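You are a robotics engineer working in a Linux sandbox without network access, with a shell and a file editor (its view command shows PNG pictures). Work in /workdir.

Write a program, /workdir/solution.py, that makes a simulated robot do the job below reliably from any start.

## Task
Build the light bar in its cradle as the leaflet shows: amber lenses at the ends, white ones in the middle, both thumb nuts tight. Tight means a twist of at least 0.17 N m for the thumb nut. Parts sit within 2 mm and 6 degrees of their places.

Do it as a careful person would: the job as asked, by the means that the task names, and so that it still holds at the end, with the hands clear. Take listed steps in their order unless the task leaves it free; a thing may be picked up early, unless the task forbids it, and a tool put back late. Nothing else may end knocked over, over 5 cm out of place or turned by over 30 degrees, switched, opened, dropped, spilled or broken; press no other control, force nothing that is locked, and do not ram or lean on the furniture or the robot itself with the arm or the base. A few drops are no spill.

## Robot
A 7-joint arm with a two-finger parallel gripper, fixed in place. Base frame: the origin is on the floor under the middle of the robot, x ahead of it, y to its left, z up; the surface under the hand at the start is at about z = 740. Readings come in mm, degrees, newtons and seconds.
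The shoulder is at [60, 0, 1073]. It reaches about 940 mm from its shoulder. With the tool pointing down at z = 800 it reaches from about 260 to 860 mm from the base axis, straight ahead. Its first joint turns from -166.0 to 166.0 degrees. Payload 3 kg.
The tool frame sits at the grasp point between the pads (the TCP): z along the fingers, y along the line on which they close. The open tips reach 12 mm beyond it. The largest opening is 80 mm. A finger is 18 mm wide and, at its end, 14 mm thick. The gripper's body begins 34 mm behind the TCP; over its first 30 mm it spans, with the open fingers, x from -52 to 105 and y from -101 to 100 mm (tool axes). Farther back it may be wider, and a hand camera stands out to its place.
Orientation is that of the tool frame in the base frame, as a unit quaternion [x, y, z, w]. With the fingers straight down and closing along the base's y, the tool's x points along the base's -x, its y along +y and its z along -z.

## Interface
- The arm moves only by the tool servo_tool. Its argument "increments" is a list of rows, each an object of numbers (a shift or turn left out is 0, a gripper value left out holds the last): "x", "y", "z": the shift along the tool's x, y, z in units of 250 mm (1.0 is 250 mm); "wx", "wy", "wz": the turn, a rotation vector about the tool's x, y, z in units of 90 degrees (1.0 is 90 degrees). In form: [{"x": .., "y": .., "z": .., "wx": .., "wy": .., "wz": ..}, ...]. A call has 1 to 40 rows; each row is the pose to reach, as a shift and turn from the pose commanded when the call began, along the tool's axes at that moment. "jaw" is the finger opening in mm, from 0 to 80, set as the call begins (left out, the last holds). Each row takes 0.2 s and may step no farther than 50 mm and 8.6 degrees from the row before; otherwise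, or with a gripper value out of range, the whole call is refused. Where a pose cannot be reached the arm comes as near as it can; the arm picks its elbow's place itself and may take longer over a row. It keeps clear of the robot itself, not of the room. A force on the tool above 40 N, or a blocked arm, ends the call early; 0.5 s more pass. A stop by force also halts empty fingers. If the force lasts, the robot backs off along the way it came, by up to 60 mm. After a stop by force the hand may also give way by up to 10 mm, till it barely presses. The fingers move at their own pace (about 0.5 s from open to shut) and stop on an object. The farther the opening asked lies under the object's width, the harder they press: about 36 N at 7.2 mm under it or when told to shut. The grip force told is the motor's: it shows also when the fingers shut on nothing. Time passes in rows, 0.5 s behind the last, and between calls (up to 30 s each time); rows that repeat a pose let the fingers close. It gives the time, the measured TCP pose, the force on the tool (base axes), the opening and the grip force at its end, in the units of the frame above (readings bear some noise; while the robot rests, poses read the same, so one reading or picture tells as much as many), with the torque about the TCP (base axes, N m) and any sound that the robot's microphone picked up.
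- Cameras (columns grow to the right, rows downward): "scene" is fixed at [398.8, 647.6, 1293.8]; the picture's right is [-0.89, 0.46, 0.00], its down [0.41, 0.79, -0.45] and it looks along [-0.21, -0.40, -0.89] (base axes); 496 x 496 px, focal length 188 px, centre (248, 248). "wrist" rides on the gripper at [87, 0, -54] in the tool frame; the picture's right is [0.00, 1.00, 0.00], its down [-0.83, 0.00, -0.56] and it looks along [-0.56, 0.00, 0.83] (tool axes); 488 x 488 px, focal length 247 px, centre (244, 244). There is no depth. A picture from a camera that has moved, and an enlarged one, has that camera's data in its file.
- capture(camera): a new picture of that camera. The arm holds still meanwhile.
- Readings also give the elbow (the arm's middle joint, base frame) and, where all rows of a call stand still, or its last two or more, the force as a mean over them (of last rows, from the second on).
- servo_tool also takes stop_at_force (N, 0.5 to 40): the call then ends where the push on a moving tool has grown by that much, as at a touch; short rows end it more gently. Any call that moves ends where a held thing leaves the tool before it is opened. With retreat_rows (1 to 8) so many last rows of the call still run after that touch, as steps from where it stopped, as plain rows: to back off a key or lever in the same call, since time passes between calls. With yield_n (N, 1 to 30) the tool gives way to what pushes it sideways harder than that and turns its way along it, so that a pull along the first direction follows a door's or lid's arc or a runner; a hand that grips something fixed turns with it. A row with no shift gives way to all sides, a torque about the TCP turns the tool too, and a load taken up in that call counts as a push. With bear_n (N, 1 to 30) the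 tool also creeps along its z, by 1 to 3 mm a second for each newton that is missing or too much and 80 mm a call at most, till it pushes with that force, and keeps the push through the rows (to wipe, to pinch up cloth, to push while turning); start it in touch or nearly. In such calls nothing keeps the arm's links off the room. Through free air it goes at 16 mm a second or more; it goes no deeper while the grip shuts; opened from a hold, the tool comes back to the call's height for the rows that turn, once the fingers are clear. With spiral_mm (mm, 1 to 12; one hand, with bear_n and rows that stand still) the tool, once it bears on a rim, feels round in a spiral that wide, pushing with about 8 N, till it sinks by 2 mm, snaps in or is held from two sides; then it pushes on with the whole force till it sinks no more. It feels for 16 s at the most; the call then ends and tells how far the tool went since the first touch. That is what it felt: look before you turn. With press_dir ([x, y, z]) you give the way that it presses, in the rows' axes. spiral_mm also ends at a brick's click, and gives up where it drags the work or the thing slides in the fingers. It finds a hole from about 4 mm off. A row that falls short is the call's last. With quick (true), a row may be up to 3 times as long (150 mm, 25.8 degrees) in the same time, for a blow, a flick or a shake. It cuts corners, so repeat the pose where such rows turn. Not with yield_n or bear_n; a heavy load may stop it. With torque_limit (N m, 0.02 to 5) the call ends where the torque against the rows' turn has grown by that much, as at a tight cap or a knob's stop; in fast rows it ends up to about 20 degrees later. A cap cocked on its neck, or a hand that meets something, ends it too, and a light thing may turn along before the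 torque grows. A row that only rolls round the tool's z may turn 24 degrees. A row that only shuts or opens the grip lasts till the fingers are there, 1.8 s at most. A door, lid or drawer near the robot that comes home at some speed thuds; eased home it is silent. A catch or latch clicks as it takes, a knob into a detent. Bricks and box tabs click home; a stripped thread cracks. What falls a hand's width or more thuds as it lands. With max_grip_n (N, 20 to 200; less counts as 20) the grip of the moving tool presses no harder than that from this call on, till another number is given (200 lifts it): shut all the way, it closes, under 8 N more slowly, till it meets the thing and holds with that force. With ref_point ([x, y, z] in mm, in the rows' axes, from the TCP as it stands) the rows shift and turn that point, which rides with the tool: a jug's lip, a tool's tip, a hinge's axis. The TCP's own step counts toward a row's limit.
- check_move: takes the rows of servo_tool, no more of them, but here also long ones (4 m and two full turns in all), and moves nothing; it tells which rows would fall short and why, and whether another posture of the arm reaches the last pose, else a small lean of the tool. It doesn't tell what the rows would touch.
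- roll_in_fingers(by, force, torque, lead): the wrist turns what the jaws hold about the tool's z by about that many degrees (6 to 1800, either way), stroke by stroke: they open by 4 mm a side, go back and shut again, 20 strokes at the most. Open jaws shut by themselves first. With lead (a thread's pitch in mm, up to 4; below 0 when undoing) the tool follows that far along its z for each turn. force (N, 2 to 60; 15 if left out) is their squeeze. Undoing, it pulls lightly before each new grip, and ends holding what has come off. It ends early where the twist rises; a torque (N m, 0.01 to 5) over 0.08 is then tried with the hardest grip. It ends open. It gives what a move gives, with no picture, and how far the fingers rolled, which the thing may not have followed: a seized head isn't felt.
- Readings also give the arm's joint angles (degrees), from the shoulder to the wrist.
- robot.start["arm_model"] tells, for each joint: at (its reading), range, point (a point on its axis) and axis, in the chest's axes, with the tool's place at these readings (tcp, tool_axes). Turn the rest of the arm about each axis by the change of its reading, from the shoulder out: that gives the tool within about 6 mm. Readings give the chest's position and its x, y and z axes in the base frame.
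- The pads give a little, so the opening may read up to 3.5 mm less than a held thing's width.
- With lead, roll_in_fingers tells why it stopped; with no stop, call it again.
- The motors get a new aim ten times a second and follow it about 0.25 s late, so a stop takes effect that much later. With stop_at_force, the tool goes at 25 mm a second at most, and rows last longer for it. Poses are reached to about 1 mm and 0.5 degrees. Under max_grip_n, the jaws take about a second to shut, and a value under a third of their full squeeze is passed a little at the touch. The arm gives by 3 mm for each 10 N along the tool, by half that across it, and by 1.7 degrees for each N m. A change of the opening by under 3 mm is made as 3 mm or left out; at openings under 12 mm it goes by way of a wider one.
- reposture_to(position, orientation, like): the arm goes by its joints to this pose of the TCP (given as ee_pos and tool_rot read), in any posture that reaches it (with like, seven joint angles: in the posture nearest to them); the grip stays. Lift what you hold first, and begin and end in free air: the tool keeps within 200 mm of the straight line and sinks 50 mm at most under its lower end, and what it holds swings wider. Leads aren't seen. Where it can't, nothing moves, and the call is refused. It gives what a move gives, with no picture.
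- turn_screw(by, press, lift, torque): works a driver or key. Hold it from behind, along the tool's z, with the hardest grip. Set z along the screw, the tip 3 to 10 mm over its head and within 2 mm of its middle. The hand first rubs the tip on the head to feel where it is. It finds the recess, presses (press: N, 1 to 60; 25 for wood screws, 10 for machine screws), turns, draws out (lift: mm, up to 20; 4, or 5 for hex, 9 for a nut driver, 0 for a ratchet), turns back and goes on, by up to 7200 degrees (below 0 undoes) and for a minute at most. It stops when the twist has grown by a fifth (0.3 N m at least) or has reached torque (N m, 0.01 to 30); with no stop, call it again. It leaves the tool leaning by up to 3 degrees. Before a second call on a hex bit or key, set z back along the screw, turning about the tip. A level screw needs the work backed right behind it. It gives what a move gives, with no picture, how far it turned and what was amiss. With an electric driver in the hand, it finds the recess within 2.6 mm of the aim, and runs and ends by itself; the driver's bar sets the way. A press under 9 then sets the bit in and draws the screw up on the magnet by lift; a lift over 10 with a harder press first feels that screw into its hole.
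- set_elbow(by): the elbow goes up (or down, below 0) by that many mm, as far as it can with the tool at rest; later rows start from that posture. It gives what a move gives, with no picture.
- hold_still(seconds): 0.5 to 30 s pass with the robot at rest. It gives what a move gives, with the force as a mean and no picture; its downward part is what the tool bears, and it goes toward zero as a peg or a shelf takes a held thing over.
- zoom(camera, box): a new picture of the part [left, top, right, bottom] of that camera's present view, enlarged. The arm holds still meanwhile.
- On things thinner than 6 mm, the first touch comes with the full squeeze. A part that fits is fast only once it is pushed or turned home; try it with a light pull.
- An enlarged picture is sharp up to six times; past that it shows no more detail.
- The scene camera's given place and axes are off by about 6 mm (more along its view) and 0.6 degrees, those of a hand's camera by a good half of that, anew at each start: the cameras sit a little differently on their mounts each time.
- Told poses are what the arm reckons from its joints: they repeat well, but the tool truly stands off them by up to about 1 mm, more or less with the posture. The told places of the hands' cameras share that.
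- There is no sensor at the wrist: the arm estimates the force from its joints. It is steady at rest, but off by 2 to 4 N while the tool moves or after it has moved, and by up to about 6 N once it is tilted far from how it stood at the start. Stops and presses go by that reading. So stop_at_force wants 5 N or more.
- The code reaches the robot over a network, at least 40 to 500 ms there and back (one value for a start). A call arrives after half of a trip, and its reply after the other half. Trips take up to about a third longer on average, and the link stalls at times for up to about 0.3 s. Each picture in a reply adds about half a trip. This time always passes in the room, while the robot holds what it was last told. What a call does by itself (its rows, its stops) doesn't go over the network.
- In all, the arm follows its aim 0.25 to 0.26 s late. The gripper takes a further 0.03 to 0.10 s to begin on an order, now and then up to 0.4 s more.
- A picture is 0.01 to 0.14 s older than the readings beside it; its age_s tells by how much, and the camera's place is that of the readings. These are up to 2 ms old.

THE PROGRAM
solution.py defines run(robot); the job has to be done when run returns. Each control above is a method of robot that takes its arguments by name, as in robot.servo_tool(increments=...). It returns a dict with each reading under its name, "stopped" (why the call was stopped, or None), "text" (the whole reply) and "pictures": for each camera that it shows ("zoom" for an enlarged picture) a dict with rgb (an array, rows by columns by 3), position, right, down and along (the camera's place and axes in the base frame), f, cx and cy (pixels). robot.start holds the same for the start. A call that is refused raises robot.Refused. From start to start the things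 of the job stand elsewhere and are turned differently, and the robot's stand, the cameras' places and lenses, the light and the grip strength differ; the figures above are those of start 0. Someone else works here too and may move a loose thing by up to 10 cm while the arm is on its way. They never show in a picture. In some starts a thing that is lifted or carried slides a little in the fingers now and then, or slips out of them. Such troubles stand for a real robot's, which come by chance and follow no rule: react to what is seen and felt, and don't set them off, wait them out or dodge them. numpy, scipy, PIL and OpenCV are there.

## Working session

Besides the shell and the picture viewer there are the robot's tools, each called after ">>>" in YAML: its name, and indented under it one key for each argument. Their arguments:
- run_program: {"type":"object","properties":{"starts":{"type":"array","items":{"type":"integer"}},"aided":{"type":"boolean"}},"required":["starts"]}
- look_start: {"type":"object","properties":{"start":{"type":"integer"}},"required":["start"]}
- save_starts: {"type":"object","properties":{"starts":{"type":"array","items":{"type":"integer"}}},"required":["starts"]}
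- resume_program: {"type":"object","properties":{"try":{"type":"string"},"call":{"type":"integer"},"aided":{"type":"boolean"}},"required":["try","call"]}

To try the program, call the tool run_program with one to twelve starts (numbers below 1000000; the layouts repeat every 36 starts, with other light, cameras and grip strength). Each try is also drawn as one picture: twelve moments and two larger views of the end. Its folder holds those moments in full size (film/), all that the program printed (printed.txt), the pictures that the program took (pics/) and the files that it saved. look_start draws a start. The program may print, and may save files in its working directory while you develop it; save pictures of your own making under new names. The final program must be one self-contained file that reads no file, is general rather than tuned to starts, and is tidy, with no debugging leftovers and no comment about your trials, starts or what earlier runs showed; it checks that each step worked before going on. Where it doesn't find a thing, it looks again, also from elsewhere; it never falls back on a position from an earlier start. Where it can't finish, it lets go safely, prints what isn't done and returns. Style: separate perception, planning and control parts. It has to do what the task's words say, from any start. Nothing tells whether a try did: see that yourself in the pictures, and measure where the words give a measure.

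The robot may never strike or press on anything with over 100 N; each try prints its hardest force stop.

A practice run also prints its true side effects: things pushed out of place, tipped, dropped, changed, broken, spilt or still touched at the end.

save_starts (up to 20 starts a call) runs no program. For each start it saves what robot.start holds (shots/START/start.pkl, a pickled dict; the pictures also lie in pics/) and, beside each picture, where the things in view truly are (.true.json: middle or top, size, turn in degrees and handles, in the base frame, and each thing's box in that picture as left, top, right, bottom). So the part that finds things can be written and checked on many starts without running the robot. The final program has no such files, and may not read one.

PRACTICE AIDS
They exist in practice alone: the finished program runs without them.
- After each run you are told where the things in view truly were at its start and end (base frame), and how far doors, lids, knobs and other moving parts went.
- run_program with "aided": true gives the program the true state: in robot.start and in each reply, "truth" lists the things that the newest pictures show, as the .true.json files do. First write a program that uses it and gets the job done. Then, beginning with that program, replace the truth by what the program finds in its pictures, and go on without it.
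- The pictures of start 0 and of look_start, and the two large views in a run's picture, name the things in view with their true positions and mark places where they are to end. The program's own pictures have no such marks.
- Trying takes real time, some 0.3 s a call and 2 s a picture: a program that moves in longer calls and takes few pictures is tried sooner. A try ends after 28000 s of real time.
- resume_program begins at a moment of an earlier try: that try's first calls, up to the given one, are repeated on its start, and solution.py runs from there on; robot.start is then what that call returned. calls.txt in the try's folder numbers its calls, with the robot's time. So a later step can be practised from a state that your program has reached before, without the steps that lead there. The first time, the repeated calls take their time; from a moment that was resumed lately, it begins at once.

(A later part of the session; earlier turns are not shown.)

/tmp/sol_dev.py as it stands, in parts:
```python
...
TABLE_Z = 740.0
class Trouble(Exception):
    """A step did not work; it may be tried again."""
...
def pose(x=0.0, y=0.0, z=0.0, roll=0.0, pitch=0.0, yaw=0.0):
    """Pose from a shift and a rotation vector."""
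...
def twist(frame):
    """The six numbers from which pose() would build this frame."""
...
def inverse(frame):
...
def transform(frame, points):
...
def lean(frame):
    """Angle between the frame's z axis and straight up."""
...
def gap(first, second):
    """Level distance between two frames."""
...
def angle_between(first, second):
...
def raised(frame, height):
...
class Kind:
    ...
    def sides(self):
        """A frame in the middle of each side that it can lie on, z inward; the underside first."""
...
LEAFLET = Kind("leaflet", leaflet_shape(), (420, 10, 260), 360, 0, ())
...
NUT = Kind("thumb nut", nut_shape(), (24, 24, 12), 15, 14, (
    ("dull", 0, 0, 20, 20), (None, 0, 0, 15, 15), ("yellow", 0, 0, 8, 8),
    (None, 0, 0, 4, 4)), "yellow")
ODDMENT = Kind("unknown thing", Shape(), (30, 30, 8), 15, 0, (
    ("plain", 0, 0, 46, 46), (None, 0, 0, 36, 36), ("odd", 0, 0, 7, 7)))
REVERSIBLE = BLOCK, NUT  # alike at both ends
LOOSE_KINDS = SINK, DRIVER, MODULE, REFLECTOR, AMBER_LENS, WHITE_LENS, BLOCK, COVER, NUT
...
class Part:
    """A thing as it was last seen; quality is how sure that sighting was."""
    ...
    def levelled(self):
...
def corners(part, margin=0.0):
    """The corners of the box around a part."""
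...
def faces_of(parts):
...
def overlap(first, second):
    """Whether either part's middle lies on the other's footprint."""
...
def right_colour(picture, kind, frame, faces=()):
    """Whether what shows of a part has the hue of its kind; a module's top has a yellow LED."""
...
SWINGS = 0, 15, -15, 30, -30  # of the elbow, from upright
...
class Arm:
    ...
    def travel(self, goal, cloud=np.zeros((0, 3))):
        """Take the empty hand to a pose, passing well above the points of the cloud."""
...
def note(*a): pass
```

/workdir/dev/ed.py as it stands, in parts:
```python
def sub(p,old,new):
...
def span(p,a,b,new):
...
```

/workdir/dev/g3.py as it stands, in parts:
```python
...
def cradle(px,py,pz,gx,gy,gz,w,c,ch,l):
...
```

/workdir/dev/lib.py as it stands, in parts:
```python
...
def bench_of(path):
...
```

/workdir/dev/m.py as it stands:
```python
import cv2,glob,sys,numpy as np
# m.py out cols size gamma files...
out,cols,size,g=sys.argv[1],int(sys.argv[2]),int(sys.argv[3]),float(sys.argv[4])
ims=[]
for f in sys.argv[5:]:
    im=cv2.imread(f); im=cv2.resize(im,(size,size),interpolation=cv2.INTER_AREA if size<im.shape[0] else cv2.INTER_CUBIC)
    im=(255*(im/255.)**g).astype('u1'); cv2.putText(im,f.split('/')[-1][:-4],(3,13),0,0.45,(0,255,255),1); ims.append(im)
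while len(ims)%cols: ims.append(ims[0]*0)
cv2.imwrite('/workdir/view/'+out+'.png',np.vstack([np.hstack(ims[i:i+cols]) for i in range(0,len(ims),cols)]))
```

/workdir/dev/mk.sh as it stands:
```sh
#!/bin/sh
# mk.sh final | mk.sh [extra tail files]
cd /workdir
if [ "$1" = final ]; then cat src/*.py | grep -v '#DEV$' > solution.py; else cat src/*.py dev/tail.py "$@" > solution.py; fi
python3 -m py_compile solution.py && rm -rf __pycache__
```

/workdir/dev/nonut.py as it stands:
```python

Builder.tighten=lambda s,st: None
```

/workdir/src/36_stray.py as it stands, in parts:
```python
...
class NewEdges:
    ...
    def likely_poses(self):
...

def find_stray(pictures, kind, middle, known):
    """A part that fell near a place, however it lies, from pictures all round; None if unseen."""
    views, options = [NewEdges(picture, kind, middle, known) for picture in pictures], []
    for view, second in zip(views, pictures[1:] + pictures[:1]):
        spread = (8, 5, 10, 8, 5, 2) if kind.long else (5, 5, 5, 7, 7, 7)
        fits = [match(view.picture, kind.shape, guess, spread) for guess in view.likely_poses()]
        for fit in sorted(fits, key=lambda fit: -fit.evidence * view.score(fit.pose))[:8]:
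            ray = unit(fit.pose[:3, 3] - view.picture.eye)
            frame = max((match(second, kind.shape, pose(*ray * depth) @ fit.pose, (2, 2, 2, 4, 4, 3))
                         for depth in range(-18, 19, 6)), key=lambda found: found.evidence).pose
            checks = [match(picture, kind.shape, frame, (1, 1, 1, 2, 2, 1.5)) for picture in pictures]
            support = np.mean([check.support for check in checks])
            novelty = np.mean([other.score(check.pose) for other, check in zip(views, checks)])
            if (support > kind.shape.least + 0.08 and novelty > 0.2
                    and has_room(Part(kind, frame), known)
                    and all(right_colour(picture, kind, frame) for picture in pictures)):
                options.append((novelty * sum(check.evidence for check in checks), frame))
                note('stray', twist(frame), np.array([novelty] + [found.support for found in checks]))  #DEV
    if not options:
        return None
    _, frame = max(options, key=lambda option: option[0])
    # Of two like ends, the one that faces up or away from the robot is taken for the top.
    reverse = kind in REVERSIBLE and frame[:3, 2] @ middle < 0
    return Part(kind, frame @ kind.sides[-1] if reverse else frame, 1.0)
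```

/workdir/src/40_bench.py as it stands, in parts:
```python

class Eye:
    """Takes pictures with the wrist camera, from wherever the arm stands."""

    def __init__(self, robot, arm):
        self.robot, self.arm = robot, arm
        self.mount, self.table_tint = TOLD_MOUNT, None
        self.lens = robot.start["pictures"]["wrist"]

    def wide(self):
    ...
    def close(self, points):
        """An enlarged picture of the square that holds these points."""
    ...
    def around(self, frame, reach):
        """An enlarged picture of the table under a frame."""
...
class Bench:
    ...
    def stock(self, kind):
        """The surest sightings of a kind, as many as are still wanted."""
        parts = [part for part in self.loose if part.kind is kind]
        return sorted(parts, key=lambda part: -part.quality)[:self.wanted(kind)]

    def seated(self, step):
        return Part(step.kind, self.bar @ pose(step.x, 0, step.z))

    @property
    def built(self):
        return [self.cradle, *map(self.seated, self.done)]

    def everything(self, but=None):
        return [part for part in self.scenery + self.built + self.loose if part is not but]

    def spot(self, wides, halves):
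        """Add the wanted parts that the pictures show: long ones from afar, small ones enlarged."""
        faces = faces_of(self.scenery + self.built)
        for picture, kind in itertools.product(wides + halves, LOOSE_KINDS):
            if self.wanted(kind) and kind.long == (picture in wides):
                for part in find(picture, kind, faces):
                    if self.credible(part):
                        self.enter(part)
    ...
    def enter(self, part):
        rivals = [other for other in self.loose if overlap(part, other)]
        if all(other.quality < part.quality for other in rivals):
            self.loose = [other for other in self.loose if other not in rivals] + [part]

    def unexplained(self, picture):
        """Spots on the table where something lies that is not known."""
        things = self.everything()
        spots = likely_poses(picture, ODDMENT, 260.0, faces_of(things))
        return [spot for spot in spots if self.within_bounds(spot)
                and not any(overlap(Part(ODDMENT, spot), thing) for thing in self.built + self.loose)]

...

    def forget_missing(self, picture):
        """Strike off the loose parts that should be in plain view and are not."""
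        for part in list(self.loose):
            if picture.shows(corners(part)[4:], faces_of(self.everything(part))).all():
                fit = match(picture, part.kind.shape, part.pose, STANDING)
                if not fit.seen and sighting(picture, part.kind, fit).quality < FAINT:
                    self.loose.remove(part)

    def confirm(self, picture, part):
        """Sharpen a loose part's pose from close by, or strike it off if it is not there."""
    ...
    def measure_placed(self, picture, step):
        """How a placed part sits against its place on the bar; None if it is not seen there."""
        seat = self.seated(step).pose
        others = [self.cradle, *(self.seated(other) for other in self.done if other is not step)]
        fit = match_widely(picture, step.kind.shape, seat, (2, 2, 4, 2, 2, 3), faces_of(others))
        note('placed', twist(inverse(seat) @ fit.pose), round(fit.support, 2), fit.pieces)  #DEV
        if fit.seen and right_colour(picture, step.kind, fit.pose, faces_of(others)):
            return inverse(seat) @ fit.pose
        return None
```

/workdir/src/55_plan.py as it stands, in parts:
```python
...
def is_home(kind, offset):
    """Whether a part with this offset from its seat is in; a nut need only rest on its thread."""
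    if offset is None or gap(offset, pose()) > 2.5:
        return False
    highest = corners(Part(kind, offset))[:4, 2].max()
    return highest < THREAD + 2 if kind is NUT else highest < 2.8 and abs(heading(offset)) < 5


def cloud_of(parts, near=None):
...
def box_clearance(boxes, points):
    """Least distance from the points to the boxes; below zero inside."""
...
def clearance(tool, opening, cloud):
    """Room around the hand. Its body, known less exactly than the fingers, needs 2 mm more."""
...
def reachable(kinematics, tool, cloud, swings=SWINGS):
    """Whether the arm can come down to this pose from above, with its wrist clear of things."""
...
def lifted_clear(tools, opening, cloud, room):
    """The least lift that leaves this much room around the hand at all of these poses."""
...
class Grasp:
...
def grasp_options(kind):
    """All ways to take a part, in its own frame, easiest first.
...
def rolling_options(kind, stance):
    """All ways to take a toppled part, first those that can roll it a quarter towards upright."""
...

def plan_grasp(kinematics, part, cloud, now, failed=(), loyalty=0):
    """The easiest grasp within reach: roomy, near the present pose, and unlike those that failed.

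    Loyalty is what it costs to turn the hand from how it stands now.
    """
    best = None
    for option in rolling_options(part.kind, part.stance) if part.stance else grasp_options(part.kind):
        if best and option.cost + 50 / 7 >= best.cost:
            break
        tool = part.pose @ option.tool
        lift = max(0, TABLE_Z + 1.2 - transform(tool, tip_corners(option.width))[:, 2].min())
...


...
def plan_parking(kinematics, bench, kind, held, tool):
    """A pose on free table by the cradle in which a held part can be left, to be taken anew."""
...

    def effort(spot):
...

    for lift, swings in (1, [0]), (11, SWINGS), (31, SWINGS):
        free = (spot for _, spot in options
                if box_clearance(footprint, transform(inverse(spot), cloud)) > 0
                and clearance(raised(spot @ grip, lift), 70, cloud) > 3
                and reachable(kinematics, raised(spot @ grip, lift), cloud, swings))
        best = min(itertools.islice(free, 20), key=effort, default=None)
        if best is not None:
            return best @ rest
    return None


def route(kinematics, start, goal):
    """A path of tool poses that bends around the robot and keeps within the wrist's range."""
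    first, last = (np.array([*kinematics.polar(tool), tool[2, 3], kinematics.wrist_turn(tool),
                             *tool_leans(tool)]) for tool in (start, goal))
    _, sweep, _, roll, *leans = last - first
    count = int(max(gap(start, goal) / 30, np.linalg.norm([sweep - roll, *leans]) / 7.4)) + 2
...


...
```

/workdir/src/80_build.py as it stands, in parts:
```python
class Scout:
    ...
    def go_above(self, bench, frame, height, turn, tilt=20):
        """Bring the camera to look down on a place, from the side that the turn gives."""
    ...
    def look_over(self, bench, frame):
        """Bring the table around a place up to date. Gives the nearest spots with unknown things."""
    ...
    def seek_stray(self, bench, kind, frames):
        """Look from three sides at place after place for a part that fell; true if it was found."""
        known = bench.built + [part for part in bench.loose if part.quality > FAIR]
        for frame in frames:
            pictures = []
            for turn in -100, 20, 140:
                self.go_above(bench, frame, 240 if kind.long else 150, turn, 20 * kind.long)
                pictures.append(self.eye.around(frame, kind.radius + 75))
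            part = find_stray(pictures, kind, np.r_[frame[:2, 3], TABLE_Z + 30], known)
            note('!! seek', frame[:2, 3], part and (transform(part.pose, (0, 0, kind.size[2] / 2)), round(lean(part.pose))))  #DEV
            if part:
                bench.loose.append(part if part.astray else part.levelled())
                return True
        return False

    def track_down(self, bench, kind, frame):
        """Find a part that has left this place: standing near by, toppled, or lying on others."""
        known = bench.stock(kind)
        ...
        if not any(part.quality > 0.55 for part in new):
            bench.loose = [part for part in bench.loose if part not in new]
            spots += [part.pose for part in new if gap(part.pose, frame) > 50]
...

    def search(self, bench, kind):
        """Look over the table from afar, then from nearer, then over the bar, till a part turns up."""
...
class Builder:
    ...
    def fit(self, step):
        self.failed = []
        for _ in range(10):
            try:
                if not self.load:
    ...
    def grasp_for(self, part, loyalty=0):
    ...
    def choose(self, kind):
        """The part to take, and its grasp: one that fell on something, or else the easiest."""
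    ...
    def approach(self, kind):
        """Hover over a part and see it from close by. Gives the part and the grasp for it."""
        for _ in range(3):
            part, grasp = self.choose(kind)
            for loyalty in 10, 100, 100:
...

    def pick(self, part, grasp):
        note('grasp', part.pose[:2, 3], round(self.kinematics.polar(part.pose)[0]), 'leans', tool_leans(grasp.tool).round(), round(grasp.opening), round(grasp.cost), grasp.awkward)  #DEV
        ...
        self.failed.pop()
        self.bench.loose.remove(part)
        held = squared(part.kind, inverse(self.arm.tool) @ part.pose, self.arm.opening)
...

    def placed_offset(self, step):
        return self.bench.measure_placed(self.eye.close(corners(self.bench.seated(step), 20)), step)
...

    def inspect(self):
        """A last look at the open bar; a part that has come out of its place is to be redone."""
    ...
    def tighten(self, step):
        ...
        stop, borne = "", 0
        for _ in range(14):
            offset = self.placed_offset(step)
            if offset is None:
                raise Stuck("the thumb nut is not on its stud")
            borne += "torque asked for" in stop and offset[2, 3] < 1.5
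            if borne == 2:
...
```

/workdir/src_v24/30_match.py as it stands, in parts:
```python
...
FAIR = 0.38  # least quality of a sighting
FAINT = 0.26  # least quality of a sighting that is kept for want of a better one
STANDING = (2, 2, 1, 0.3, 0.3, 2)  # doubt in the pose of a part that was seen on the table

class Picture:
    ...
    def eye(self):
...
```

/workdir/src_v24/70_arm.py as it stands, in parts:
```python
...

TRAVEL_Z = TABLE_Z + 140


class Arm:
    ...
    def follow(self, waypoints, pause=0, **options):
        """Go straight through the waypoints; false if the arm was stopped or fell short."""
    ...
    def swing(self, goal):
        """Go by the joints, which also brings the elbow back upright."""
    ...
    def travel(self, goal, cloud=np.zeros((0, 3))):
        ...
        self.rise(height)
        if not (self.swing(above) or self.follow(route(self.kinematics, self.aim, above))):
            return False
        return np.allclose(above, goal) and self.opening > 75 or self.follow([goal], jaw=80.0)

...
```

```bash
cd /workdir/dev && cat > /tmp/e.py <<'E'
from ed import *
sub('55_plan.py','''    if offset is None or gap(offset, pose()) > 2.5:
        return False''','''    if offset is None or gap(offset, pose()) > 2.5 or offset[2, 3] < -2.5:
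        return False''')
sub('30_match.py','''STANDING = (2''','''PLAINLY = 0.56  # share of its edges that a part must show to count as seen in its place
STANDING = (2''')
sub('40_bench.py','''        if fit.seen and right_colour(picture, step.kind, fit.pose, faces_of(others)):
            return''','''        if (fit.seen and fit.support > PLAINLY
                and right_colour(picture, step.kind, fit.pose, faces_of(others))):
            return''')
sub('40_bench.py','''    def everything(self, but=None):''','''    @property
    def known(self):
        """The things that are beyond doubt: not faint, nor more of a kind than the kit has."""
        return self.built + [part for part in self.loose
                             if part.quality > FAIR and part in self.stock(part.kind)]

    def everything(self, but=None):''')
span('40_bench.py','    def unexplained(','    def forget_missing','''    def enter_stray(self, part):
        """Add a part that was seen from all sides, in place of what it had been taken for."""
        known = self.known
        self.loose = [other for other in self.loose if other in known or not overlap(part, other)]
        self.loose.append(part if part.astray else part.levelled())

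    def unexplained(self, picture):
        """Spots on the table where something lies that is not known."""
        spots = likely_poses(picture, ODDMENT, 260.0, faces_of(self.scenery + self.known))
        return [spot for spot in spots if self.within_bounds(spot)
                and not any(overlap(Part(ODDMENT, spot), thing) for thing in self.known)]

    def within_bounds(self, frame):
        """Whether a place belongs to the work place, which the leaflet and its drawings do not."""
        for leaflet in (part for part in self.scenery if part.kind is LEAFLET):
            x, y, _ = transform(inverse(leaflet.pose), frame[:3, 3])
            if abs(x) < LEAFLET.size[0] / 2 and y > -3:
                return False
        x, y, _ = transform(inverse(self.cradle.pose), frame[:3, 3])
        return -520 < x < 560 and -230 < y < 400

''')
span('80_build.py','        known = bench.built + [part','    def track_down','''        for frame in frames:
            pictures = []
            for turn in -100, 20, 140:
                self.go_above(bench, frame, 240 if kind.long else 150, turn, 20 * kind.long)
                pictures.append(self.eye.around(frame, kind.radius + 75))
            for part in find_strays(pictures, kind, np.r_[frame[:2, 3], TABLE_Z + 30], bench.known):
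                if bench.within_bounds(part.floor):
                    note('!! seek', frame[:2, 3], transform(part.pose, (0, 0, kind.size[2] / 2)), round(lean(part.pose)))  #DEV
                    bench.enter_stray(part)
                    return True
            note('!! seek', frame[:2, 3], None)  #DEV
        return False

''')
sub('36_stray.py','''def find_stray(pictures, kind, middle, known):
    """A part that fell near a place, however it lies, from pictures all round; None if unseen."""''','''def find_strays(pictures, kind, middle, known):
    """Sightings of a part that fell near a place, however it lies, from pictures all round."""''')
span('36_stray.py','''                options.append((novelty * sum''','class Eye','''                # Of two like ends, the one that faces up or away from the robot counts as the top.
                reverse = kind in REVERSIBLE and frame[:3, 2] @ middle < 0
                options.append((novelty * sum(check.evidence for check in checks),
                                Part(kind, frame @ kind.sides[-1] if reverse else frame, 1.0)))
                note('stray', twist(frame), np.array([novelty] + [found.support for found in checks]))  #DEV
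    return [part for _, part in sorted(options, key=lambda option: -option[0])]


''')
sub('80_build.py','for _ in range(10):\n            try:','for _ in range(14):\n            try:')
span('80_build.py','        for _ in range(3):\n            part, grasp','    def pick(','''        for attempt in range(3):
            part, grasp = self.choose(kind)
            for loyalty in 10, 100, 100:
                if not (grasp and self.hover(grasp, 90 if kind.long else 55)
                        and self.bench.confirm(self.eye.close(corners(part, 25)), part)):
                    break
                grasp = self.grasp_for(part, loyalty)
                if grasp and angle_between(self.arm.tool, grasp.tool) < 8:
                    return part, grasp
            note('!! no approach', grasp is not None, twist(part.pose))  #DEV
            self.failed += [grasp.tool] if grasp else []
            if part in self.bench.loose and not attempt:
                self.scout.look_over(self.bench, part.pose)
            else:
                self.bench.strike_off(part)
                self.scout.track_down(self.bench, kind, part.pose)
        raise Trouble(f"no {kind.name} can be got at")

    def hover(self, grasp, height):
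        cloud, goal = cloud_of(self.bench.everything()), raised(grasp.tool, height)
        return self.arm.travel(raised(goal, lifted_clear([goal], 80, cloud, 6)), cloud)

''')
sub('40_bench.py','''    def enter_stray(self, part):''','''    def strike_off(self, *parts):
        self.loose = [part for part in self.loose if part not in parts]

    def enter_stray(self, part):''')
sub('40_bench.py','''            self.loose = [other for other in self.loose if other not in rivals] + [part]''','''            self.strike_off(*rivals)
            self.loose.append(part)''')
sub('40_bench.py','''        known = self.known
        self.loose = [other for other in self.loose if other in known or not overlap(part, other)]
''','''        self.strike_off(*(other for other in self.loose
                          if overlap(part, other) and other not in self.known))
''')
sub('40_bench.py','''        for part in list(self.loose):''','''        for part in self.loose:''')
sub('40_bench.py','''                    self.loose.remove(part)''','''                    self.strike_off(part)''')
sub('40_bench.py','''        self.loose.remove(part)
        self.refuted''','''        self.strike_off(part)
        self.refuted''')
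sub('80_build.py','bench.loose = [part for part in bench.loose if part not in new]','bench.strike_off(*new)')
sub('80_build.py','self.bench.loose.remove(part)','self.bench.strike_off(part)')
span('80_build.py','    def placed_offset(','    def inspect','''    def offset_in_place(self, step):
        """How a part sits in its place, seen from here or else from other sides; None if it is out."""
        seated = self.bench.seated(step)
        for turn in None, 0, 90 if step.x > 0 else -90:
            if turn is not None:
                note('!! look again')  #DEV
                self.scout.go_above(self.bench, seated.pose, 130, turn)
            offset = self.bench.measure_placed(self.eye.close(corners(seated, 20)), step)
            if is_home(step.kind, offset):
                return offset
        return None

    def sits(self, step):
        return self.offset_in_place(step) is not None

''')
sub('80_build.py','offset = self.placed_offset(step)','offset = self.offset_in_place(step)')
sub('55_plan.py','''def plan_grasp(kinematics, part''','''def ways_to_take(part):
    return rolling_options(part.kind, part.stance) if part.stance else grasp_options(part.kind)


def plan_grasp(kinematics, part''')
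sub('55_plan.py','''    for option in rolling_options(part.kind, part.stance) if part.stance else grasp_options(part.kind):''','''    for option in ways_to_take(part):''')
span('55_plan.py','''    for lift, swings in (1, [0])''','def route(','''    for lift, swings in (1, [0]), (11, SWINGS), (31, SWINGS):
        rated = []
        for stride in 1, 7, 31:
            free = (spot for _, spot in options[::stride]
                    if box_clearance(footprint, transform(inverse(spot), cloud)) > 0
                    and clearance(raised(spot @ grip, lift), 70, cloud) > 3
                    and reachable(kinematics, raised(spot @ grip, lift), cloud, swings))
            rated += [(effort(spot), spot) for spot in itertools.islice(free, 20)]
            if any(cost < ways_to_take(Part(kind, rest))[0].cost + 70 for cost, _ in rated):
                break
        if rated:
            return min(rated, key=lambda option: option[0])[1] @ rest
    return None


''')
E
PYTHONPATH=. python3 /tmp/e.py && ./mk.sh && cat > /tmp/a.py <<'E'
from lib import *
print([(k.name,[len(rolling_options(k,s)) for s in range(1,6)]) for k in LOOSE_KINDS if not k.long])
import glob
K,B,c=bench_of(sorted(glob.glob('../runs/026_start10/ck*'))[-1]); B.loose=[p for p in B.loose if gap(p.pose,pose(*transform(B.bar,(207,161,0))))<20]
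for yaw in range(0,180,30):
    p=Part(NUT,pose(540,287,740,yaw=yaw)@inverse(NUT.sides[1])); cl=cloud_of(B.everything()); t=time.time()
    g=plan_grasp(K,p,cl,c['aim']); s=plan_parking(K,B,NUT,inverse(g.tool)@p.pose,g.tool); q=Part(NUT,s); print(yaw,round(g.cost),s[:3,3],q.stance,round(plan_grasp(K,q,cl,g.tool).cost),round(time.time()-t))
E
PYTHONPATH=.:$PYTHONPATH python3 /tmp/a.py; cd ../runs; for s in 1 2 5 8 9; do echo "--- $s"; grep -E '!!' 026_start$s/log.txt | grep -v -E "look again|slipped out" | cut -c1-130; done
```

```text
1 182 [(90, 23, np.float64(55.0)), (116, 23, np.float64(55.0)), (124, 23, np.float64(50.0)), (140, 23, np.float64(55.0)), (152, 23, np.float64(50.0)), (182, 23, np.float64(45.0)), (217, 23, np.float64(45.0)), (218, 23, np.float64(50.0)), (255, 23, np.float64(40.0))]
2 182 [(90, 23, np.float64(55.0)), (116, 23, np.float64(55.0)), (124, 23, np.float64(50.0)), (140, 23, np.float64(55.0)), (152, 23, np.float64(50.0)), (182, 23, np.float64(45.0)), (217, 23, np.float64(45.0)), (218, 23, np.float64(50.0)), (255, 23, np.float64(40.0))]
3 182 [(90, 23, np.float64(55.0)), (116, 23, np.float64(55.0)), (124, 23, np.float64(50.0)), (140, 23, np.float64(55.0)), (152, 23, np.float64(50.0)), (182, 23, np.float64(45.0)), (217, 23, np.float64(45.0)), (218, 23, np.float64(50.0)), (255, 23, np.float64(40.0))]
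4 182 [(90, 23, np.float64(55.0)), (116, 23, np.float64(55.0)), (124, 23, np.float64(50.0)), (140, 23, np.float64(55.0)), (152, 23, np.float64(50.0)), (182, 23, np.float64(45.0)), (217, 23, np.float64(45.0)), (218, 23, np.float64(50.0)), (255, 23, np.float64(40.0))]
5 52 [(489, 23, np.float64(55.0)), (489, 23, np.float64(55.0)), (489, 23, np.float64(55.0)), (489, 23, np.float64(55.0)), (605, 23, np.float64(50.0)), (605, 23, np.float64(50.0)), (605, 23, np.float64(50.0)), (605, 23, np.float64(50.0)), (761, 23, np.float64(45.0))]
--- 1
[114 p46] !! trouble the fingers did not close on the part
[132 p53] !! DROP reflector 16 {'([-98.0, 0.0, 42.0], 45.0, 0)', '([-71.0, -80.0, 2.0], -60.0, 180)'}
[153 p63] !! seek [222.92 464.52] (array([221.21, 463.27, 747.58]), 175)
[158 p64] !! park [139.75 466.76 761.13]
[167 p66] !! park [139.75 458.25 740.13]
[194 p74] !! DROP reflector 15 {'([-45.0, 0.0, 42.0], 45.0, 0)', '([54.0, 85.0, 1.0], -42.0, 180)'}
[205 p77] !! park [207.33 702.08 740.02]
[220 p81] !! DROP reflector 11 {'([67.0, 65.0, 13.0], 161.0, 154)', '([53.0, 86.0, 1.0], -42.0, 180)'}
[241 p91] !! seek [425.11 475.93] (array([420.85, 467.74, 760.87]), 154)
[246 p92] !! park [225.44 331.89 761.25]
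[255 p94] !! park [231.47 337.88 740.25]
[294 p106] !! DROP white lens 16 {'([-47.0, -6.0, 58.0], 134.0, 40)', '([412.0, -83.0, -1.0], 40.0, 0)'}
[315 p116] !! seek [439.1  491.02] None
[321 p119] !! seek [287.6 487.4] (array([289.97, 497.75, 804.09]), 40)
[343 p126] !! DROP white lens 10 {'([57.0, -12.0, 50.0], 132.0, 161)', '([-45.0, -0.0, 52.0], 135.0, 0)'}
[364 p136] !! seek [421.68 482.01] None
[370 p139] !! seek [427.68 512.01] None
[376 p142] !! seek [355.7 429.9] (array([358.44, 421.13, 798.22]), 160)
[381 p143] !! park [293.98 303.49 761.3 ]
[388 p145] !! no approach True [291.64 305.44 761.    84.75  35.76  35.76]
--- 2
[105 p44] !! DROP reflector 56 {'([-277.0, 1.0, 2.0], -41.0, 0)', '([-334.0, -97.0, 2.0], 110.0, 0)'}
[157 p63] !! DROP reflector 18 {'([45.0, 0.0, 42.0], 90.0, 0)', '([86.0, 6.0, 53.0], 0.0, 20)'}
[178 p73] !! seek [467.9 -30.2] (array([467.8 , -36.11, 799.6 ]), 20)
[235 p92] !! DROP amber lens 36 {'([-97.0, -0.0, 52.0], 180.0, 0)', '([108.0, 11.0, 57.0], -103.0, 180)'}
[256 p102] !! seek [460.6 -79.8] (array([473.28, -57.7 , 803.15]), 179)
[261 p103] !! park [ 386.47 -154.71  761.24]
[269 p105] !! no approach True [ 388.41 -156.71  761.     41.38 -101.18 -101.18]
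--- 5
[120 p50] !! trouble the fingers did not get down to the part
[206 p81] !! DROP end block 22 {'([287.0, 165.0, 12.0], -113.0, 0)', '([-112.0, 5.0, 75.0], 135.0, 0)'}
[247 p97] !! seek [378.69 655.01] None
[255 p100] !! seek [228.56 494.69] (array([249.22, 481.32, 823.  ]), 0)
[279 p108] !! DROP window cover 38 {'([-9.0, 51.0, 61.0], 178.0, 20)'}
[300 p118] !! seek [378.02 459.85] (array([354.11, 441.94, 804.46]), 16)
[336 p130] !! DROP thumb nut 31 {'([-137.0, 1.0, 73.0], 57.0, 0)', '([214.0, 237.0, 6.0], 40.0, 90)'}
[362 p140] !! seek [549.78 508.87] None
[374 p143] !! seek [639.73 415.11] (array([644.37, 414.96, 752.85]), 88)
[380 p144] !! park [594.1  356.08 751.62]
[387 p146] !! no approach True [584.31 364.61 752.    33.98  85.27 -33.98]
[399 p153] !! seek [602.63 358.04] (array([601.08, 358.13, 748.87]), 94)
[412 p156] !! park [594.1  356.08 751.62]
[421 p158] !! park [616.02 334.19 739.56]
[422 p158] !! stop [  1.56  -1.2  -27.79   0.01  61.25  -0.18] ['ee_pos: [603.4, 345.6, 810.4]', 'force: [1.4, -2.6, -0.4]', 'torq
[440 p165] !! seek [650.5  426.57] (array([616.23, 370.28, 755.41]), 90)
[452 p168] !! no approach True [610.6  373.57 750.29  34.04  81.53 -34.96]
[463 p173] !! park [616.02 334.19 739.56]
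--- 8
[106 p45] !! DROP reflector 50 {'([-188.0, 253.0, 1.0], -100.0, 0)', '([-83.0, -126.0, 2.0], 79.0, 0)'}
[135 p56] !! DROP reflector 23 {'([2.0, -92.0, 2.0], 127.0, 0)', '([-98.0, 0.0, 42.0], 134.0, 0)'}
[172 p70] !! DROP reflector 46 {'([-46.0, 1.0, 42.0], -135.0, 0)', '([-37.0, 61.0, 15.0], 59.0, 90)'}
[185 p77] !! seek [ 524.18 -230.33] (array([ 502.71, -237.27,  763.85]), 90)
[190 p78] !! park [ 648.22 -118.25  740.22]
[230 p90] !! DROP amber lens 35 {'([235.0, 150.0, -0.0], 168.0, 0)', '([-92.0, -126.0, -0.0], -116.0, 0)'}
[279 p108] !! DROP white lens 58 {'([-46.0, 1.0, 52.0], 135.0, 0)', '([98.0, -0.0, 52.0], -45.0, 0)'}
[292 p115] !! seek [ 361.3 -294.3] (array([ 364.07, -289.55,  799.44]), 0)
[326 p126] !! DROP end block 35 {'([346.0, 166.0, 12.0], 140.0, 0)', '([-91.0, -81.0, 12.0], 70.0, 180)'}
[369 p142] !! park [418.41 -65.22 740.2 ]
[398 p151] !! DROP window cover 37 {'([-14.0, 46.0, 62.0], 90.0, 21)'}
[419 p161] !! seek [ 525.61 -264.69] (array([ 474.79, -244.16,  807.86]), 21)
[439 p166] !! sound heard: thud
[442 p168] !! DROP thumb nut 36 {'([-77.0, 124.0, -0.0], -131.0, 0)', '([223.0, 54.0, -0.0], -159.0, 0)'}
[468 p178] !! DROP thumb nut 11 {'([-77.0, 124.0, -0.0], -131.0, 0)', '([-11.0, 96.0, 5.0], 37.0, 90)'}
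[489 p188] !! seek [ 509.55 -282.59] (array([ 508.37, -280.72,  753.09]), 90)
[494 p189] !! park [ 432.56 -356.21  752.12]
[503 p191] !! park [ 432.56 -362.21  740.12]
--- 9
[43 p22] !! trouble the fingers did not close on the part
[99 p43] !! park [400.98 -83.4  740.16]
[153 p61] !! park [ 704.95 -175.6   740.06]
[180 p69] !! DROP amber lens 36 {'([318.0, -28.0, -0.0], -112.0, 0)', '([-74.0, 46.0, 8.0], -43.0, 35)'}
[201 p79] !! seek [ 464.6 -223.8] (array([ 481.91, -237.99,  755.84]), 35)
[234 p90] !! DROP white lens 11 {'([-46.0, -0.0, 52.0], 135.0, 0)', '([50.0, -0.0, 56.0], 47.0, 9)'}
[255 p100] !! seek [ 362.  -296.3] (array([ 360.96, -292.15,  802.79]), 9)
[328 p124] !! DROP thumb nut 42 {'([196.0, 127.0, -0.0], -176.0, 0)', '([-124.0, 82.0, -0.0], -2.0, 0)'}
[358 p135] !! DROP thumb nut 9 {'([124.0, 63.0, -0.0], 99.0, 0)'}
[361 p136] !! stop [-0.03 -9.11 -2.67  0.82 -0.29  0.59] ['ee_pos: [293.6, -359.3, 882.5]', 'force: [-21.8, -15.5, 0.6]', 'torque:
[362 p136] !! stop [ -0.85 -10.51  -4.35   0.8   -0.55   0.69] ['ee_pos: [293.2, -361.2, 883.8]', 'force: [-8.4, -5.7, -4.4]', 'to
[377 p143] !! park [ 326.38 -468.7   740.15]Traceback (most recent call last):
  File "/tmp/e.py", line 57, in <module>
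    span('36_stray.py','''                options.append((novelty * sum''','class Eye','''                # Of two like ends, the one that faces up or away from the robot counts as the top.
    ~~~~^^^^^^^^^^^^^^^^^^^^^^^^^^^^^^^^^^^^^^^^^^^^^^^^^^^^^^^^^^^^^^^^^^^^^^^^^^^^^^^^^^^^^^^^^^^^^^^^^^^^^^^^^^^^^^^^^^^^^^^^^^^^^^^^^^^^^^^^^^^^^^^^^^^^^^^^^^^^^^^^^^^^^^^^^^^^^^^^^^^^^
                    reverse = kind in REVERSIBLE and frame[:3, 2] @ middle < 0
                    ^^^^^^^^^^^^^^^^^^^^^^^^^^^^^^^^^^^^^^^^^^^^^^^^^^^^^^^^^^
    ...<5 lines>...
    
    
    ''')
    ^^^^
  File "/workdir/dev/ed.py", line 4, in span
    p='/workdir/src/'+p; s=open(p).read(); i=s.index(a); j=s.index(b,i) if b else len(s); open(p,'w').write(s[:i]+new+s[j:])
                                                           ~~~~~~~^^^^^
ValueError: substring not found
```

```bash
cd /workdir/dev && python3 - <<'E'
L=open('/tmp/e.py').read().split('\n')
s='\n'.join([L[0]]+L[56:]).replace("'class Eye'","None").replace("-option[0])]\n\n\n'''","-option[0])]\n'''")
open('/tmp/e.py','w').write(s)
E
PYTHONPATH=. python3 /tmp/e.py && ./mk.sh && cat > /tmp/a.py <<'E'
from lib import *
print([(k.name,[len(rolling_options(k,s)) for s in range(1,6)]) for k in LOOSE_KINDS if not k.long])
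import glob
K,B,c=bench_of(sorted(glob.glob('../runs/026_start10/ck*'))[-1]); B.loose=[p for p in B.loose if gap(p.pose,pose(*transform(B.bar,(207,161,0))))<20]
for yaw in range(0,180,30):
    p=Part(NUT,pose(540,287,740,yaw=yaw)@inverse(NUT.sides[1])); cl=cloud_of(B.everything()); t=time.time()
    g=plan_grasp(K,p,cl,c['aim']); s=plan_parking(K,B,NUT,inverse(g.tool)@p.pose,g.tool); q=Part(NUT,s); print(yaw,round(g.cost),s[:3,3],q.stance,round(plan_grasp(K,q,cl,g.tool).cost),round(time.time()-t))
E
PYTHONPATH=.:$PYTHONPATH python3 /tmp/a.py; cd ../runs; grep -E "^\[(35[89]|36[0-6]) " 026_start9/log.txt | cut -c1-600; sed -n '360,364p' 026_start9/calls.txt | cut -c1-400; grep -E "^\[(42[1-5]) " 026_start5/log.txt | cut -c1-500;  grep -E "^\[(11[0-4]) " 026_start1/log.txt | cut -c1-200; grep -E "^\[(11[6-9]|120) " 026_start5/log.txt | cut -c1-200;  grep -E "^\[(4[0-3]) " 026_start9/log.txt | cut -c1-200
```

```text
[('driver block', [456, 456, 528, 528, 352]), ('LED module', [419, 419, 419, 419, 120]), ('reflector', [519, 519, 519, 519, 240]), ('amber lens', [506, 506, 506, 506, 120]), ('white lens', [506, 506, 506, 506, 120]), ('end block', [234, 234, 496, 496, 452]), ('thumb nut', [182, 182, 182, 182, 52])]
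0 421 [581.49 394.03 751.76] 1 160 13
30 422 [545.71 445.77 751.67] 1 161 11
60 430 [527.45 475.   751.62] 1 161 5
90 386 [447.47 424.96 751.68] 1 159 4
120 391 [477.26 370.73 751.77] 1 159 6
150 396 [601.54 294.04 751.91] 1 159 4
[358 p135] !! DROP thumb nut 9 {'([124.0, 63.0, -0.0], 99.0, 0)'}
[358 p135] !! trouble the part slipped out of the fingers
[360 p136] placed [-0.29  0.53 -1.44 -0.12 -0.12 -0.  ] 0.15 38
[360 p136] !! look again
[361 p136] !! stop [-0.03 -9.11 -2.67  0.82 -0.29  0.59] ['ee_pos: [293.6, -359.3, 882.5]', 'force: [-21.8, -15.5, 0.6]', 'torque: [-0.15, 0.41, -0.26]', 'gripper_width: 29.0', 'finger_force: 0.1']
[362 p136] !! stop [ -0.85 -10.51  -4.35   0.8   -0.55   0.69] ['ee_pos: [293.2, -361.2, 883.8]', 'force: [-8.4, -5.7, -4.4]', 'torque: [-0.09, 0.28, 0.01]', 'gripper_width: 25.2', 'finger_force: 0.0', 'stops so far: 1, the hardest at 41 N', 'stopped in row 2: the force on the tool passed its limit at 41 N (the readings are from after the stop); the commanded pose is now the measured one']
[363 p137] placed [ 0.49  0.04  0.13 -0.01  0.1   0.  ] 0.11 56
[363 p137] !! look again
[366 p138] placed [ 0.23  0.18 -0.39 -0.04  0.06  0.  ] 0.07 52
360 674.6 s zoom
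361 678.3 s reposture_to
362 679.5 s servo_tool
363 679.5 s zoom
364 681.9 s reposture_to
[421 p158]     shut [602.1, 347.2, 756.2] F [2.3, -2.0, -0.5] w 23.0 42.4 
[421 p158] !! park [616.02 334.19 739.56]
[422 p158] !! stop [  1.56  -1.2  -27.79   0.01  61.25  -0.18] ['ee_pos: [603.4, 345.6, 810.4]', 'force: [1.4, -2.6, -0.4]', 'torque: [0.25, 0.14, 0.03]', 'gripper_width: 12.9', 'finger_force: 0.1', 'stopped in row 4: the held thing left the tool; the commanded pose is now the measured one']
[422 p158] !! trouble the part slipped out of the fingers
[112 p46] look [ 4.75 12.27  0.49 -0.09  0.    2.46] 0.78 63
[112 p46] grasp [230.39 714.07] 734 leans [0. 0.] 56 7 False
[114 p46]     shut [230.3, 714.9, 753.9] F [1.6, -0.1, 2.7] w 31.8 0.1 
[114 p46] !! trouble the fingers did not close on the part
[116 p49] placed [-0.23  0.15  0.67 -0.2  -0.09 -0.13] 0.83 65
[116 p49] == reflector at +45 mm t 260.4 real 474
[119 p50] look [-23.34 -11.12   0.93  -0.04  -0.1   -7.  ] 0.83 66
[119 p50] grasp [ 70.87 596.48] 597 leans [0. 0.] 56 17 False
[120 p50] !! trouble the fingers did not get down to the part
[41 p22] look [-5.72 -2.64  0.66 -0.15  0.12 -0.96] 0.94 55
[41 p22] grasp [  50.08 -363.47] 364 leans [-0.  0.] 58 7 False
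[43 p22]     shut [50.1, -363.3, 758.7] F [-0.4, -0.7, -1.7] w 33.9 0.1 
[43 p22] !! trouble the fingers did not close on the part
```

```bash
cd /workdir/runs/026_start9; ls film; cat pics/000_scene.json | head -c 400; echo; cd /workdir; python3 dev/m.py a 3 450 0.8 runs/026_start9/film/$(ls runs/026_start9/film | sed -n 11p) runs/026_start9/pics/000_scene.png $(ls runs/026_start9/pics/*.png | sort -t/ -k4 -n | sed -n '136,140p')
```

```text
00_0s.png
01_23s.png
02_80s.png
03_120s.png
04_155s.png
05_198s.png
06_250s.png
07_310s.png
08_383s.png
09_517s.png
10_624s.png
11_726s.png
{"position": [53.2, -499.0, 1294.1], "right": [0.2818, -0.9595, 0.0], "down": [-0.7944, -0.2333, -0.5608], "along": [0.5381, 0.158, -0.828], "f": 178.1, "cx": 248.0, "cy": 248.0, "age_s": 0.039}
```

View /workdir/view/a.png

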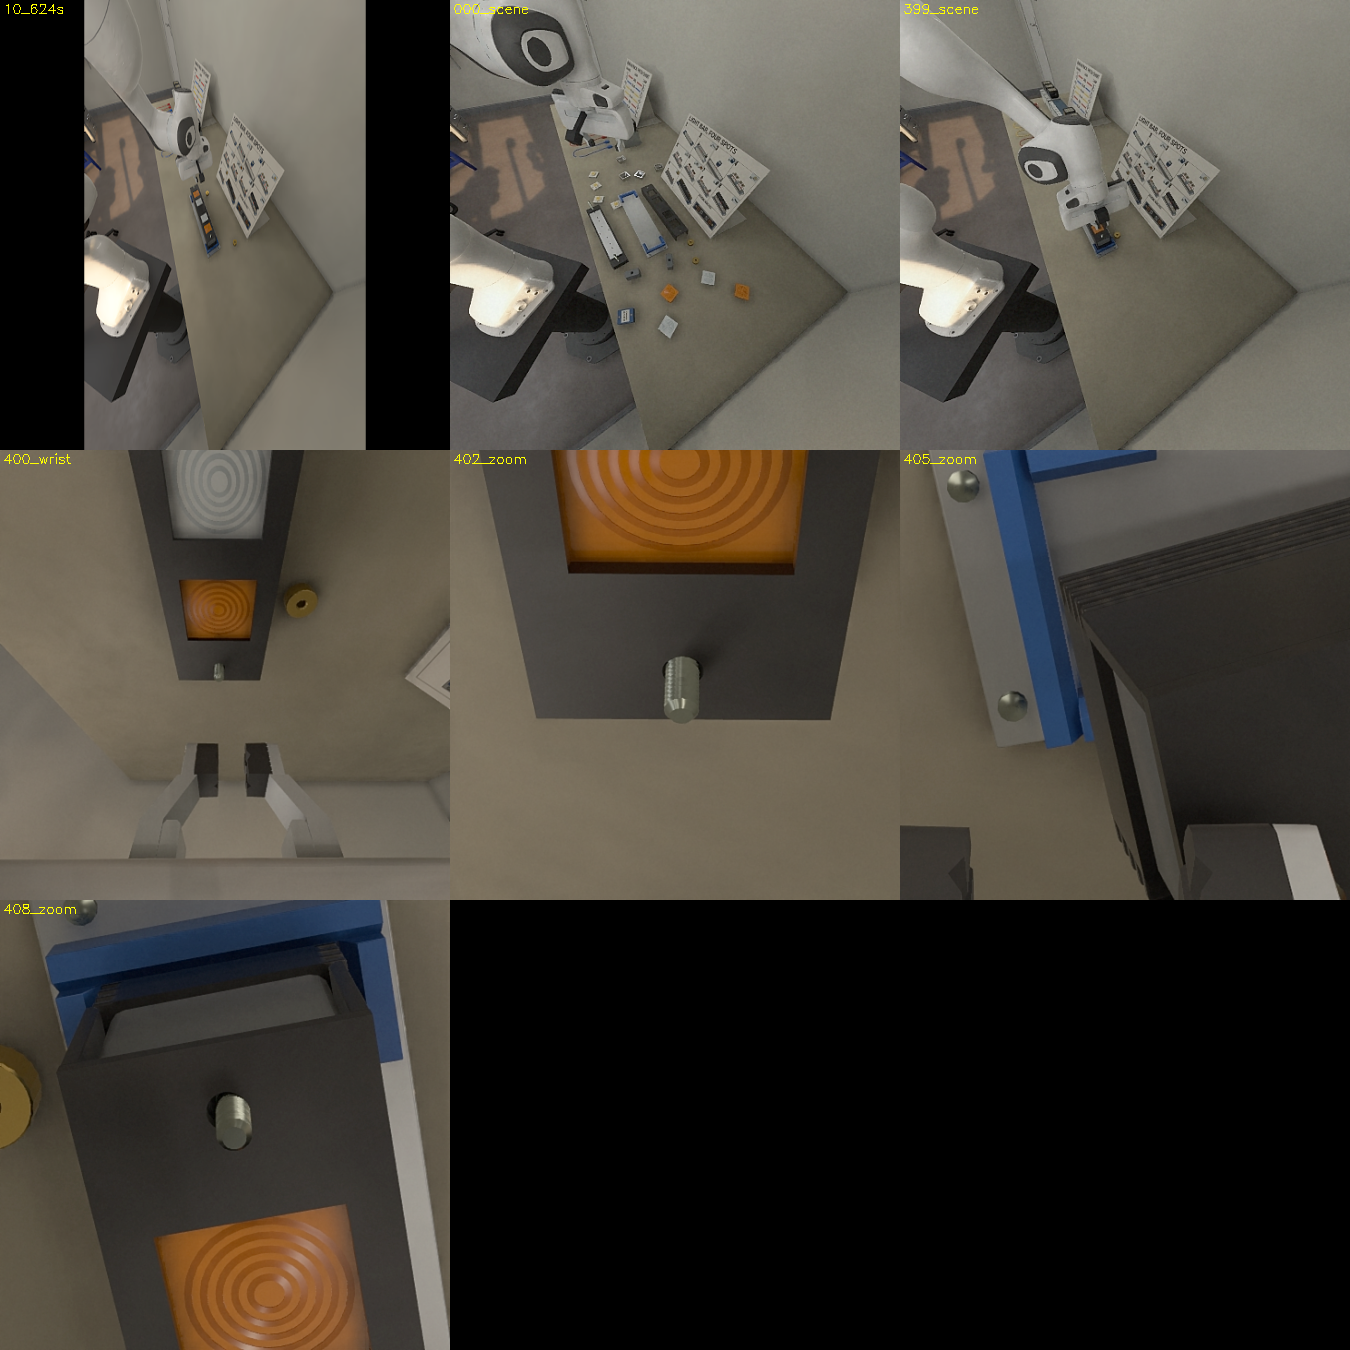

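```bash
cd /workdir/runs/026_start9; cat pics/405_zoom.json pics/402_zoom.json; echo; grep -E "^\[(35[0-8]) " log.txt | cut -c1-200; sed -n '352,362p' calls.txt; tail -5 printed.txt; grep -E "^13[67] " truth.txt | cut -c1-900; ls
```

```text
{"position": [258.5, -306.6, 961.9], "right": [0.8309, 0.5561, -0.0157], "down": [0.5408, -0.801, 0.2568], "along": [0.1303, -0.2219, -0.9663], "f": 988.7, "cx": 164.0, "cy": 112.0, "age_s": 0.037}{"position": [376.6, -287.0, 909.7], "right": [0.7087, -0.7055, -0.0028], "down": [-0.4673, -0.4724, 0.7473], "along": [-0.5286, -0.5283, -0.6644], "f": 906.9, "cx": 275.2, "cy": 286.2, "age_s": 0.043}
[351 p133]     shut [545.0, -228.5, 755.9] F [-1.0, 0.1, -0.5] w 22.4 41.4 
[358 p135] !! DROP thumb nut 9 {'([124.0, 63.0, -0.0], 99.0, 0)'}
[358 p135] !! trouble the part slipped out of the fingers
352 664.7 s servo_tool
353 669.0 s servo_tool
354 669.9 s servo_tool
355 671.2 s servo_tool
356 672.6 s servo_tool
357 672.6 s capture
358 672.7 s capture
359 674.5 s servo_tool
360 674.6 s zoom
361 678.3 s reposture_to
362 679.5 s servo_tool
amber lens at -97 mm: the part slipped out of the fingers
white lens at +45 mm: the part slipped out of the fingers
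thumb nut at -137 mm: the part slipped out of the fingers
thumb nut at +137 mm: the part slipped out of the fingers
The light bar is built and both thumb nuts are tight.
136 [('finned heat sink', [398.0, -256.0, 782.0], -135.0, 0), ('amber lens', [330.0, -324.0, 798.0], -45.0, 0), ('white lens', [367.0, -289.0, 798.0], -134.0, 0), ('window cover', [398.0, -256.0, 790.0], 45.0, 0), ('end block', [301.0, -352.0, 788.0], -135.0, 0), ('thumb nut', [354.0, -389.0, 746.0], 99.0, 0), ('leaflet', [601.0, -470.0, 873.0], -134.0, 0)]
137 [('finned heat sink', [406.0, -253.0, 812.0], -133.0, 12), ('amber lens', [344.0, -319.0, 847.0], -43.0, 12), ('white lens', [379.0, -283.0, 836.0], -133.0, 12), ('window cover', [406.0, -252.0, 819.0], 47.0, 12), ('end block', [315.0, -349.0, 844.0], -133.0, 12), ('thumb nut', [354.0, -389.0, 746.0], 99.0, 0), ('leaflet', [601.0, -470.0, 873.0], -134.0, 0)]
calls.txt
ck027.pkl
ck038.pkl
ck061.pkl
ck072.pkl
ck083.pkl
ck094.pkl
ck114.pkl
ck125.pkl
ck136.pkl
ck148.pkl
ck168.pkl
ck212.pkl
ck223.pkl
ck267.pkl
ck278.pkl
ck290.pkl
ck301.pkl
ck316.pkl
ck346.pkl
film
film.png
log.txt
pics
printed.txt
solution.py
truth.txt
```

```bash
cd /workdir/dev && cat > /tmp/e.py <<'E'
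from ed import *
sub('70_arm.py','TRAVEL_Z = TABLE_Z + 140\n','TRAVEL_Z = TABLE_Z + 165  # a move by the joints may sag by 50 mm, and must still clear the studs\n')
sub('70_arm.py','''        if not (self.swing(above) or self.follow(route(self.kinematics, self.aim, above))):
''','''        if not (self.swing(above)
                or self.follow(route(self.kinematics, self.aim, above), stop_at_force=10)):
''')
sub('80_build.py','''            for loyalty in 10, 100, 100:
''','''            for loyalty in 10, 100, 100, 100:
                expected = part.pose
''')
sub('80_build.py','''                if grasp and angle_between(self.arm.tool, grasp.tool) < 8:
''','''                if (grasp and angle_between(self.arm.tool, grasp.tool) < 8
                        and gap(expected, part.pose) < 2.5):
''')
sub('80_build.py','''"""Hover over a part and see it from close by. Gives the part and the grasp for it."""''','''"""Hover over a part till it is seen where it was expected. Gives it and the grasp for it."""''')
E
PYTHONPATH=. python3 /tmp/e.py && ./mk.sh dev/nonut.py dev/drop.py; grep -n TRAVEL_Z ../src/*.py; cd ../runs; python3 ../dev/st.py 024_start* | grep -E "^look" | cut -c1-130; grep -h -A1 "torque asked" 024_start*/log.txt | grep placed | awk '{print}' | python3 -c "
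import sys,re,numpy as np
v=np.array([np.fromstring(re.search(r'placed \[(.*?)\]',l).group(1),sep=' ') for l in sys.stdin]); print(np.sort(v[:,2]))"
```

```text
../src/70_arm.py:7:TRAVEL_Z = TABLE_Z + 165  # a move by the joints may sag by 50 mm, and must still clear the studs
../src/70_arm.py:49:    def rise(self, z=TRAVEL_Z, **options):
../src/70_arm.py:75:        above[:3, 3] = self.kinematics.place(max(distance, 320), bearing, TRAVEL_Z)
../src/70_arm.py:76:        path = route(self.kinematics, raised(self.aim, TRAVEL_Z - self.aim[2, 3]), above)
../src/70_arm.py:77:        height = TRAVEL_Z + lifted_clear(path, 80, cloud, 22)
../src/80_build.py:298:        self.arm.rise(max(TRAVEL_Z, self.arm.aim[2, 3] + 2), pause=3, jaw=opening)
look   LED modu  65 med [-0.1  0.1  0.4 -0.  -0.   0.1] max [ 3.   3.5  3.9  8.8  7.7  6.3] q [ 20  36  43  94] n 41
look   amber le  26 med [-0.  -0.4 -0.2  0.   0.  -0. ] max [ 1.4  1.7  0.8  0.1  0.1  0.4] q [ 69  69  73  81] n 60
look   driver b  13 med [-0.2  0.   0.1  0.   0.  -0. ] max [ 0.8  0.9  0.6  0.1  0.2  0.6] q [ 91  92  92  95] n 55
look   end bloc  27 med [-0.4 -0.1  0.4  0.   0.1 -0. ] max [ 2.6  2.3  1.   0.2  0.2  2.6] q [  4  64  65  71] n 40
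look   heat sin  12 med [-0.2  0.   0.2 -0.  -0.   0. ] max [ 0.7  0.6  0.9  0.1  0.1  0.1] q [ 81  83  85  89] n 137
look   reflecto  54 med [-0.2 -0.2  0.4  0.   0.  -0. ] max [  9.6  14.1   1.1   0.1   0.2   0.8] q [ 74  74  75  83] n 58
look   thumb nu  21 med [ 0.1 -0.3  0.2  0.  -0.   0. ] max [ 1.   1.6  0.8  0.1  0.1  0. ] q [ 71  74  74  80] n 52
look   white le  25 med [-0.1 -0.2 -0.1  0.  -0.   0. ] max [ 1.1  1.1  0.6  0.1  0.2  0.5] q [ 70  76  76  83] n 60
look   window c  10 med [-0.3 -0.   0.2  0.  -0.   0. ] max [ 1.1  0.9  0.9  0.   0.2  0.1] q [ 80  83  84  85] n 74
[-0.18 -0.09 -0.08 -0.05  0.03  0.03  0.08  0.1   0.12  0.13  0.15  0.17
  0.18  0.19  0.2   0.21  0.21  0.22  0.23  0.24  0.24  0.3   0.31  0.32
  0.32  0.35  0.36  0.38  0.4   0.41  0.45  0.48  0.49  0.51  0.51  0.56
  0.69  0.69  0.86  1.22]
```

```bash
cd /workdir/dev && sed -i 's/in stop and offset\[2, 3\] < 1.5/in stop and offset[2, 3] < 2.2/' ../src/80_build.py && ./mk.sh dev/nonut.py dev/drop.py
```

```text
(no output)
```

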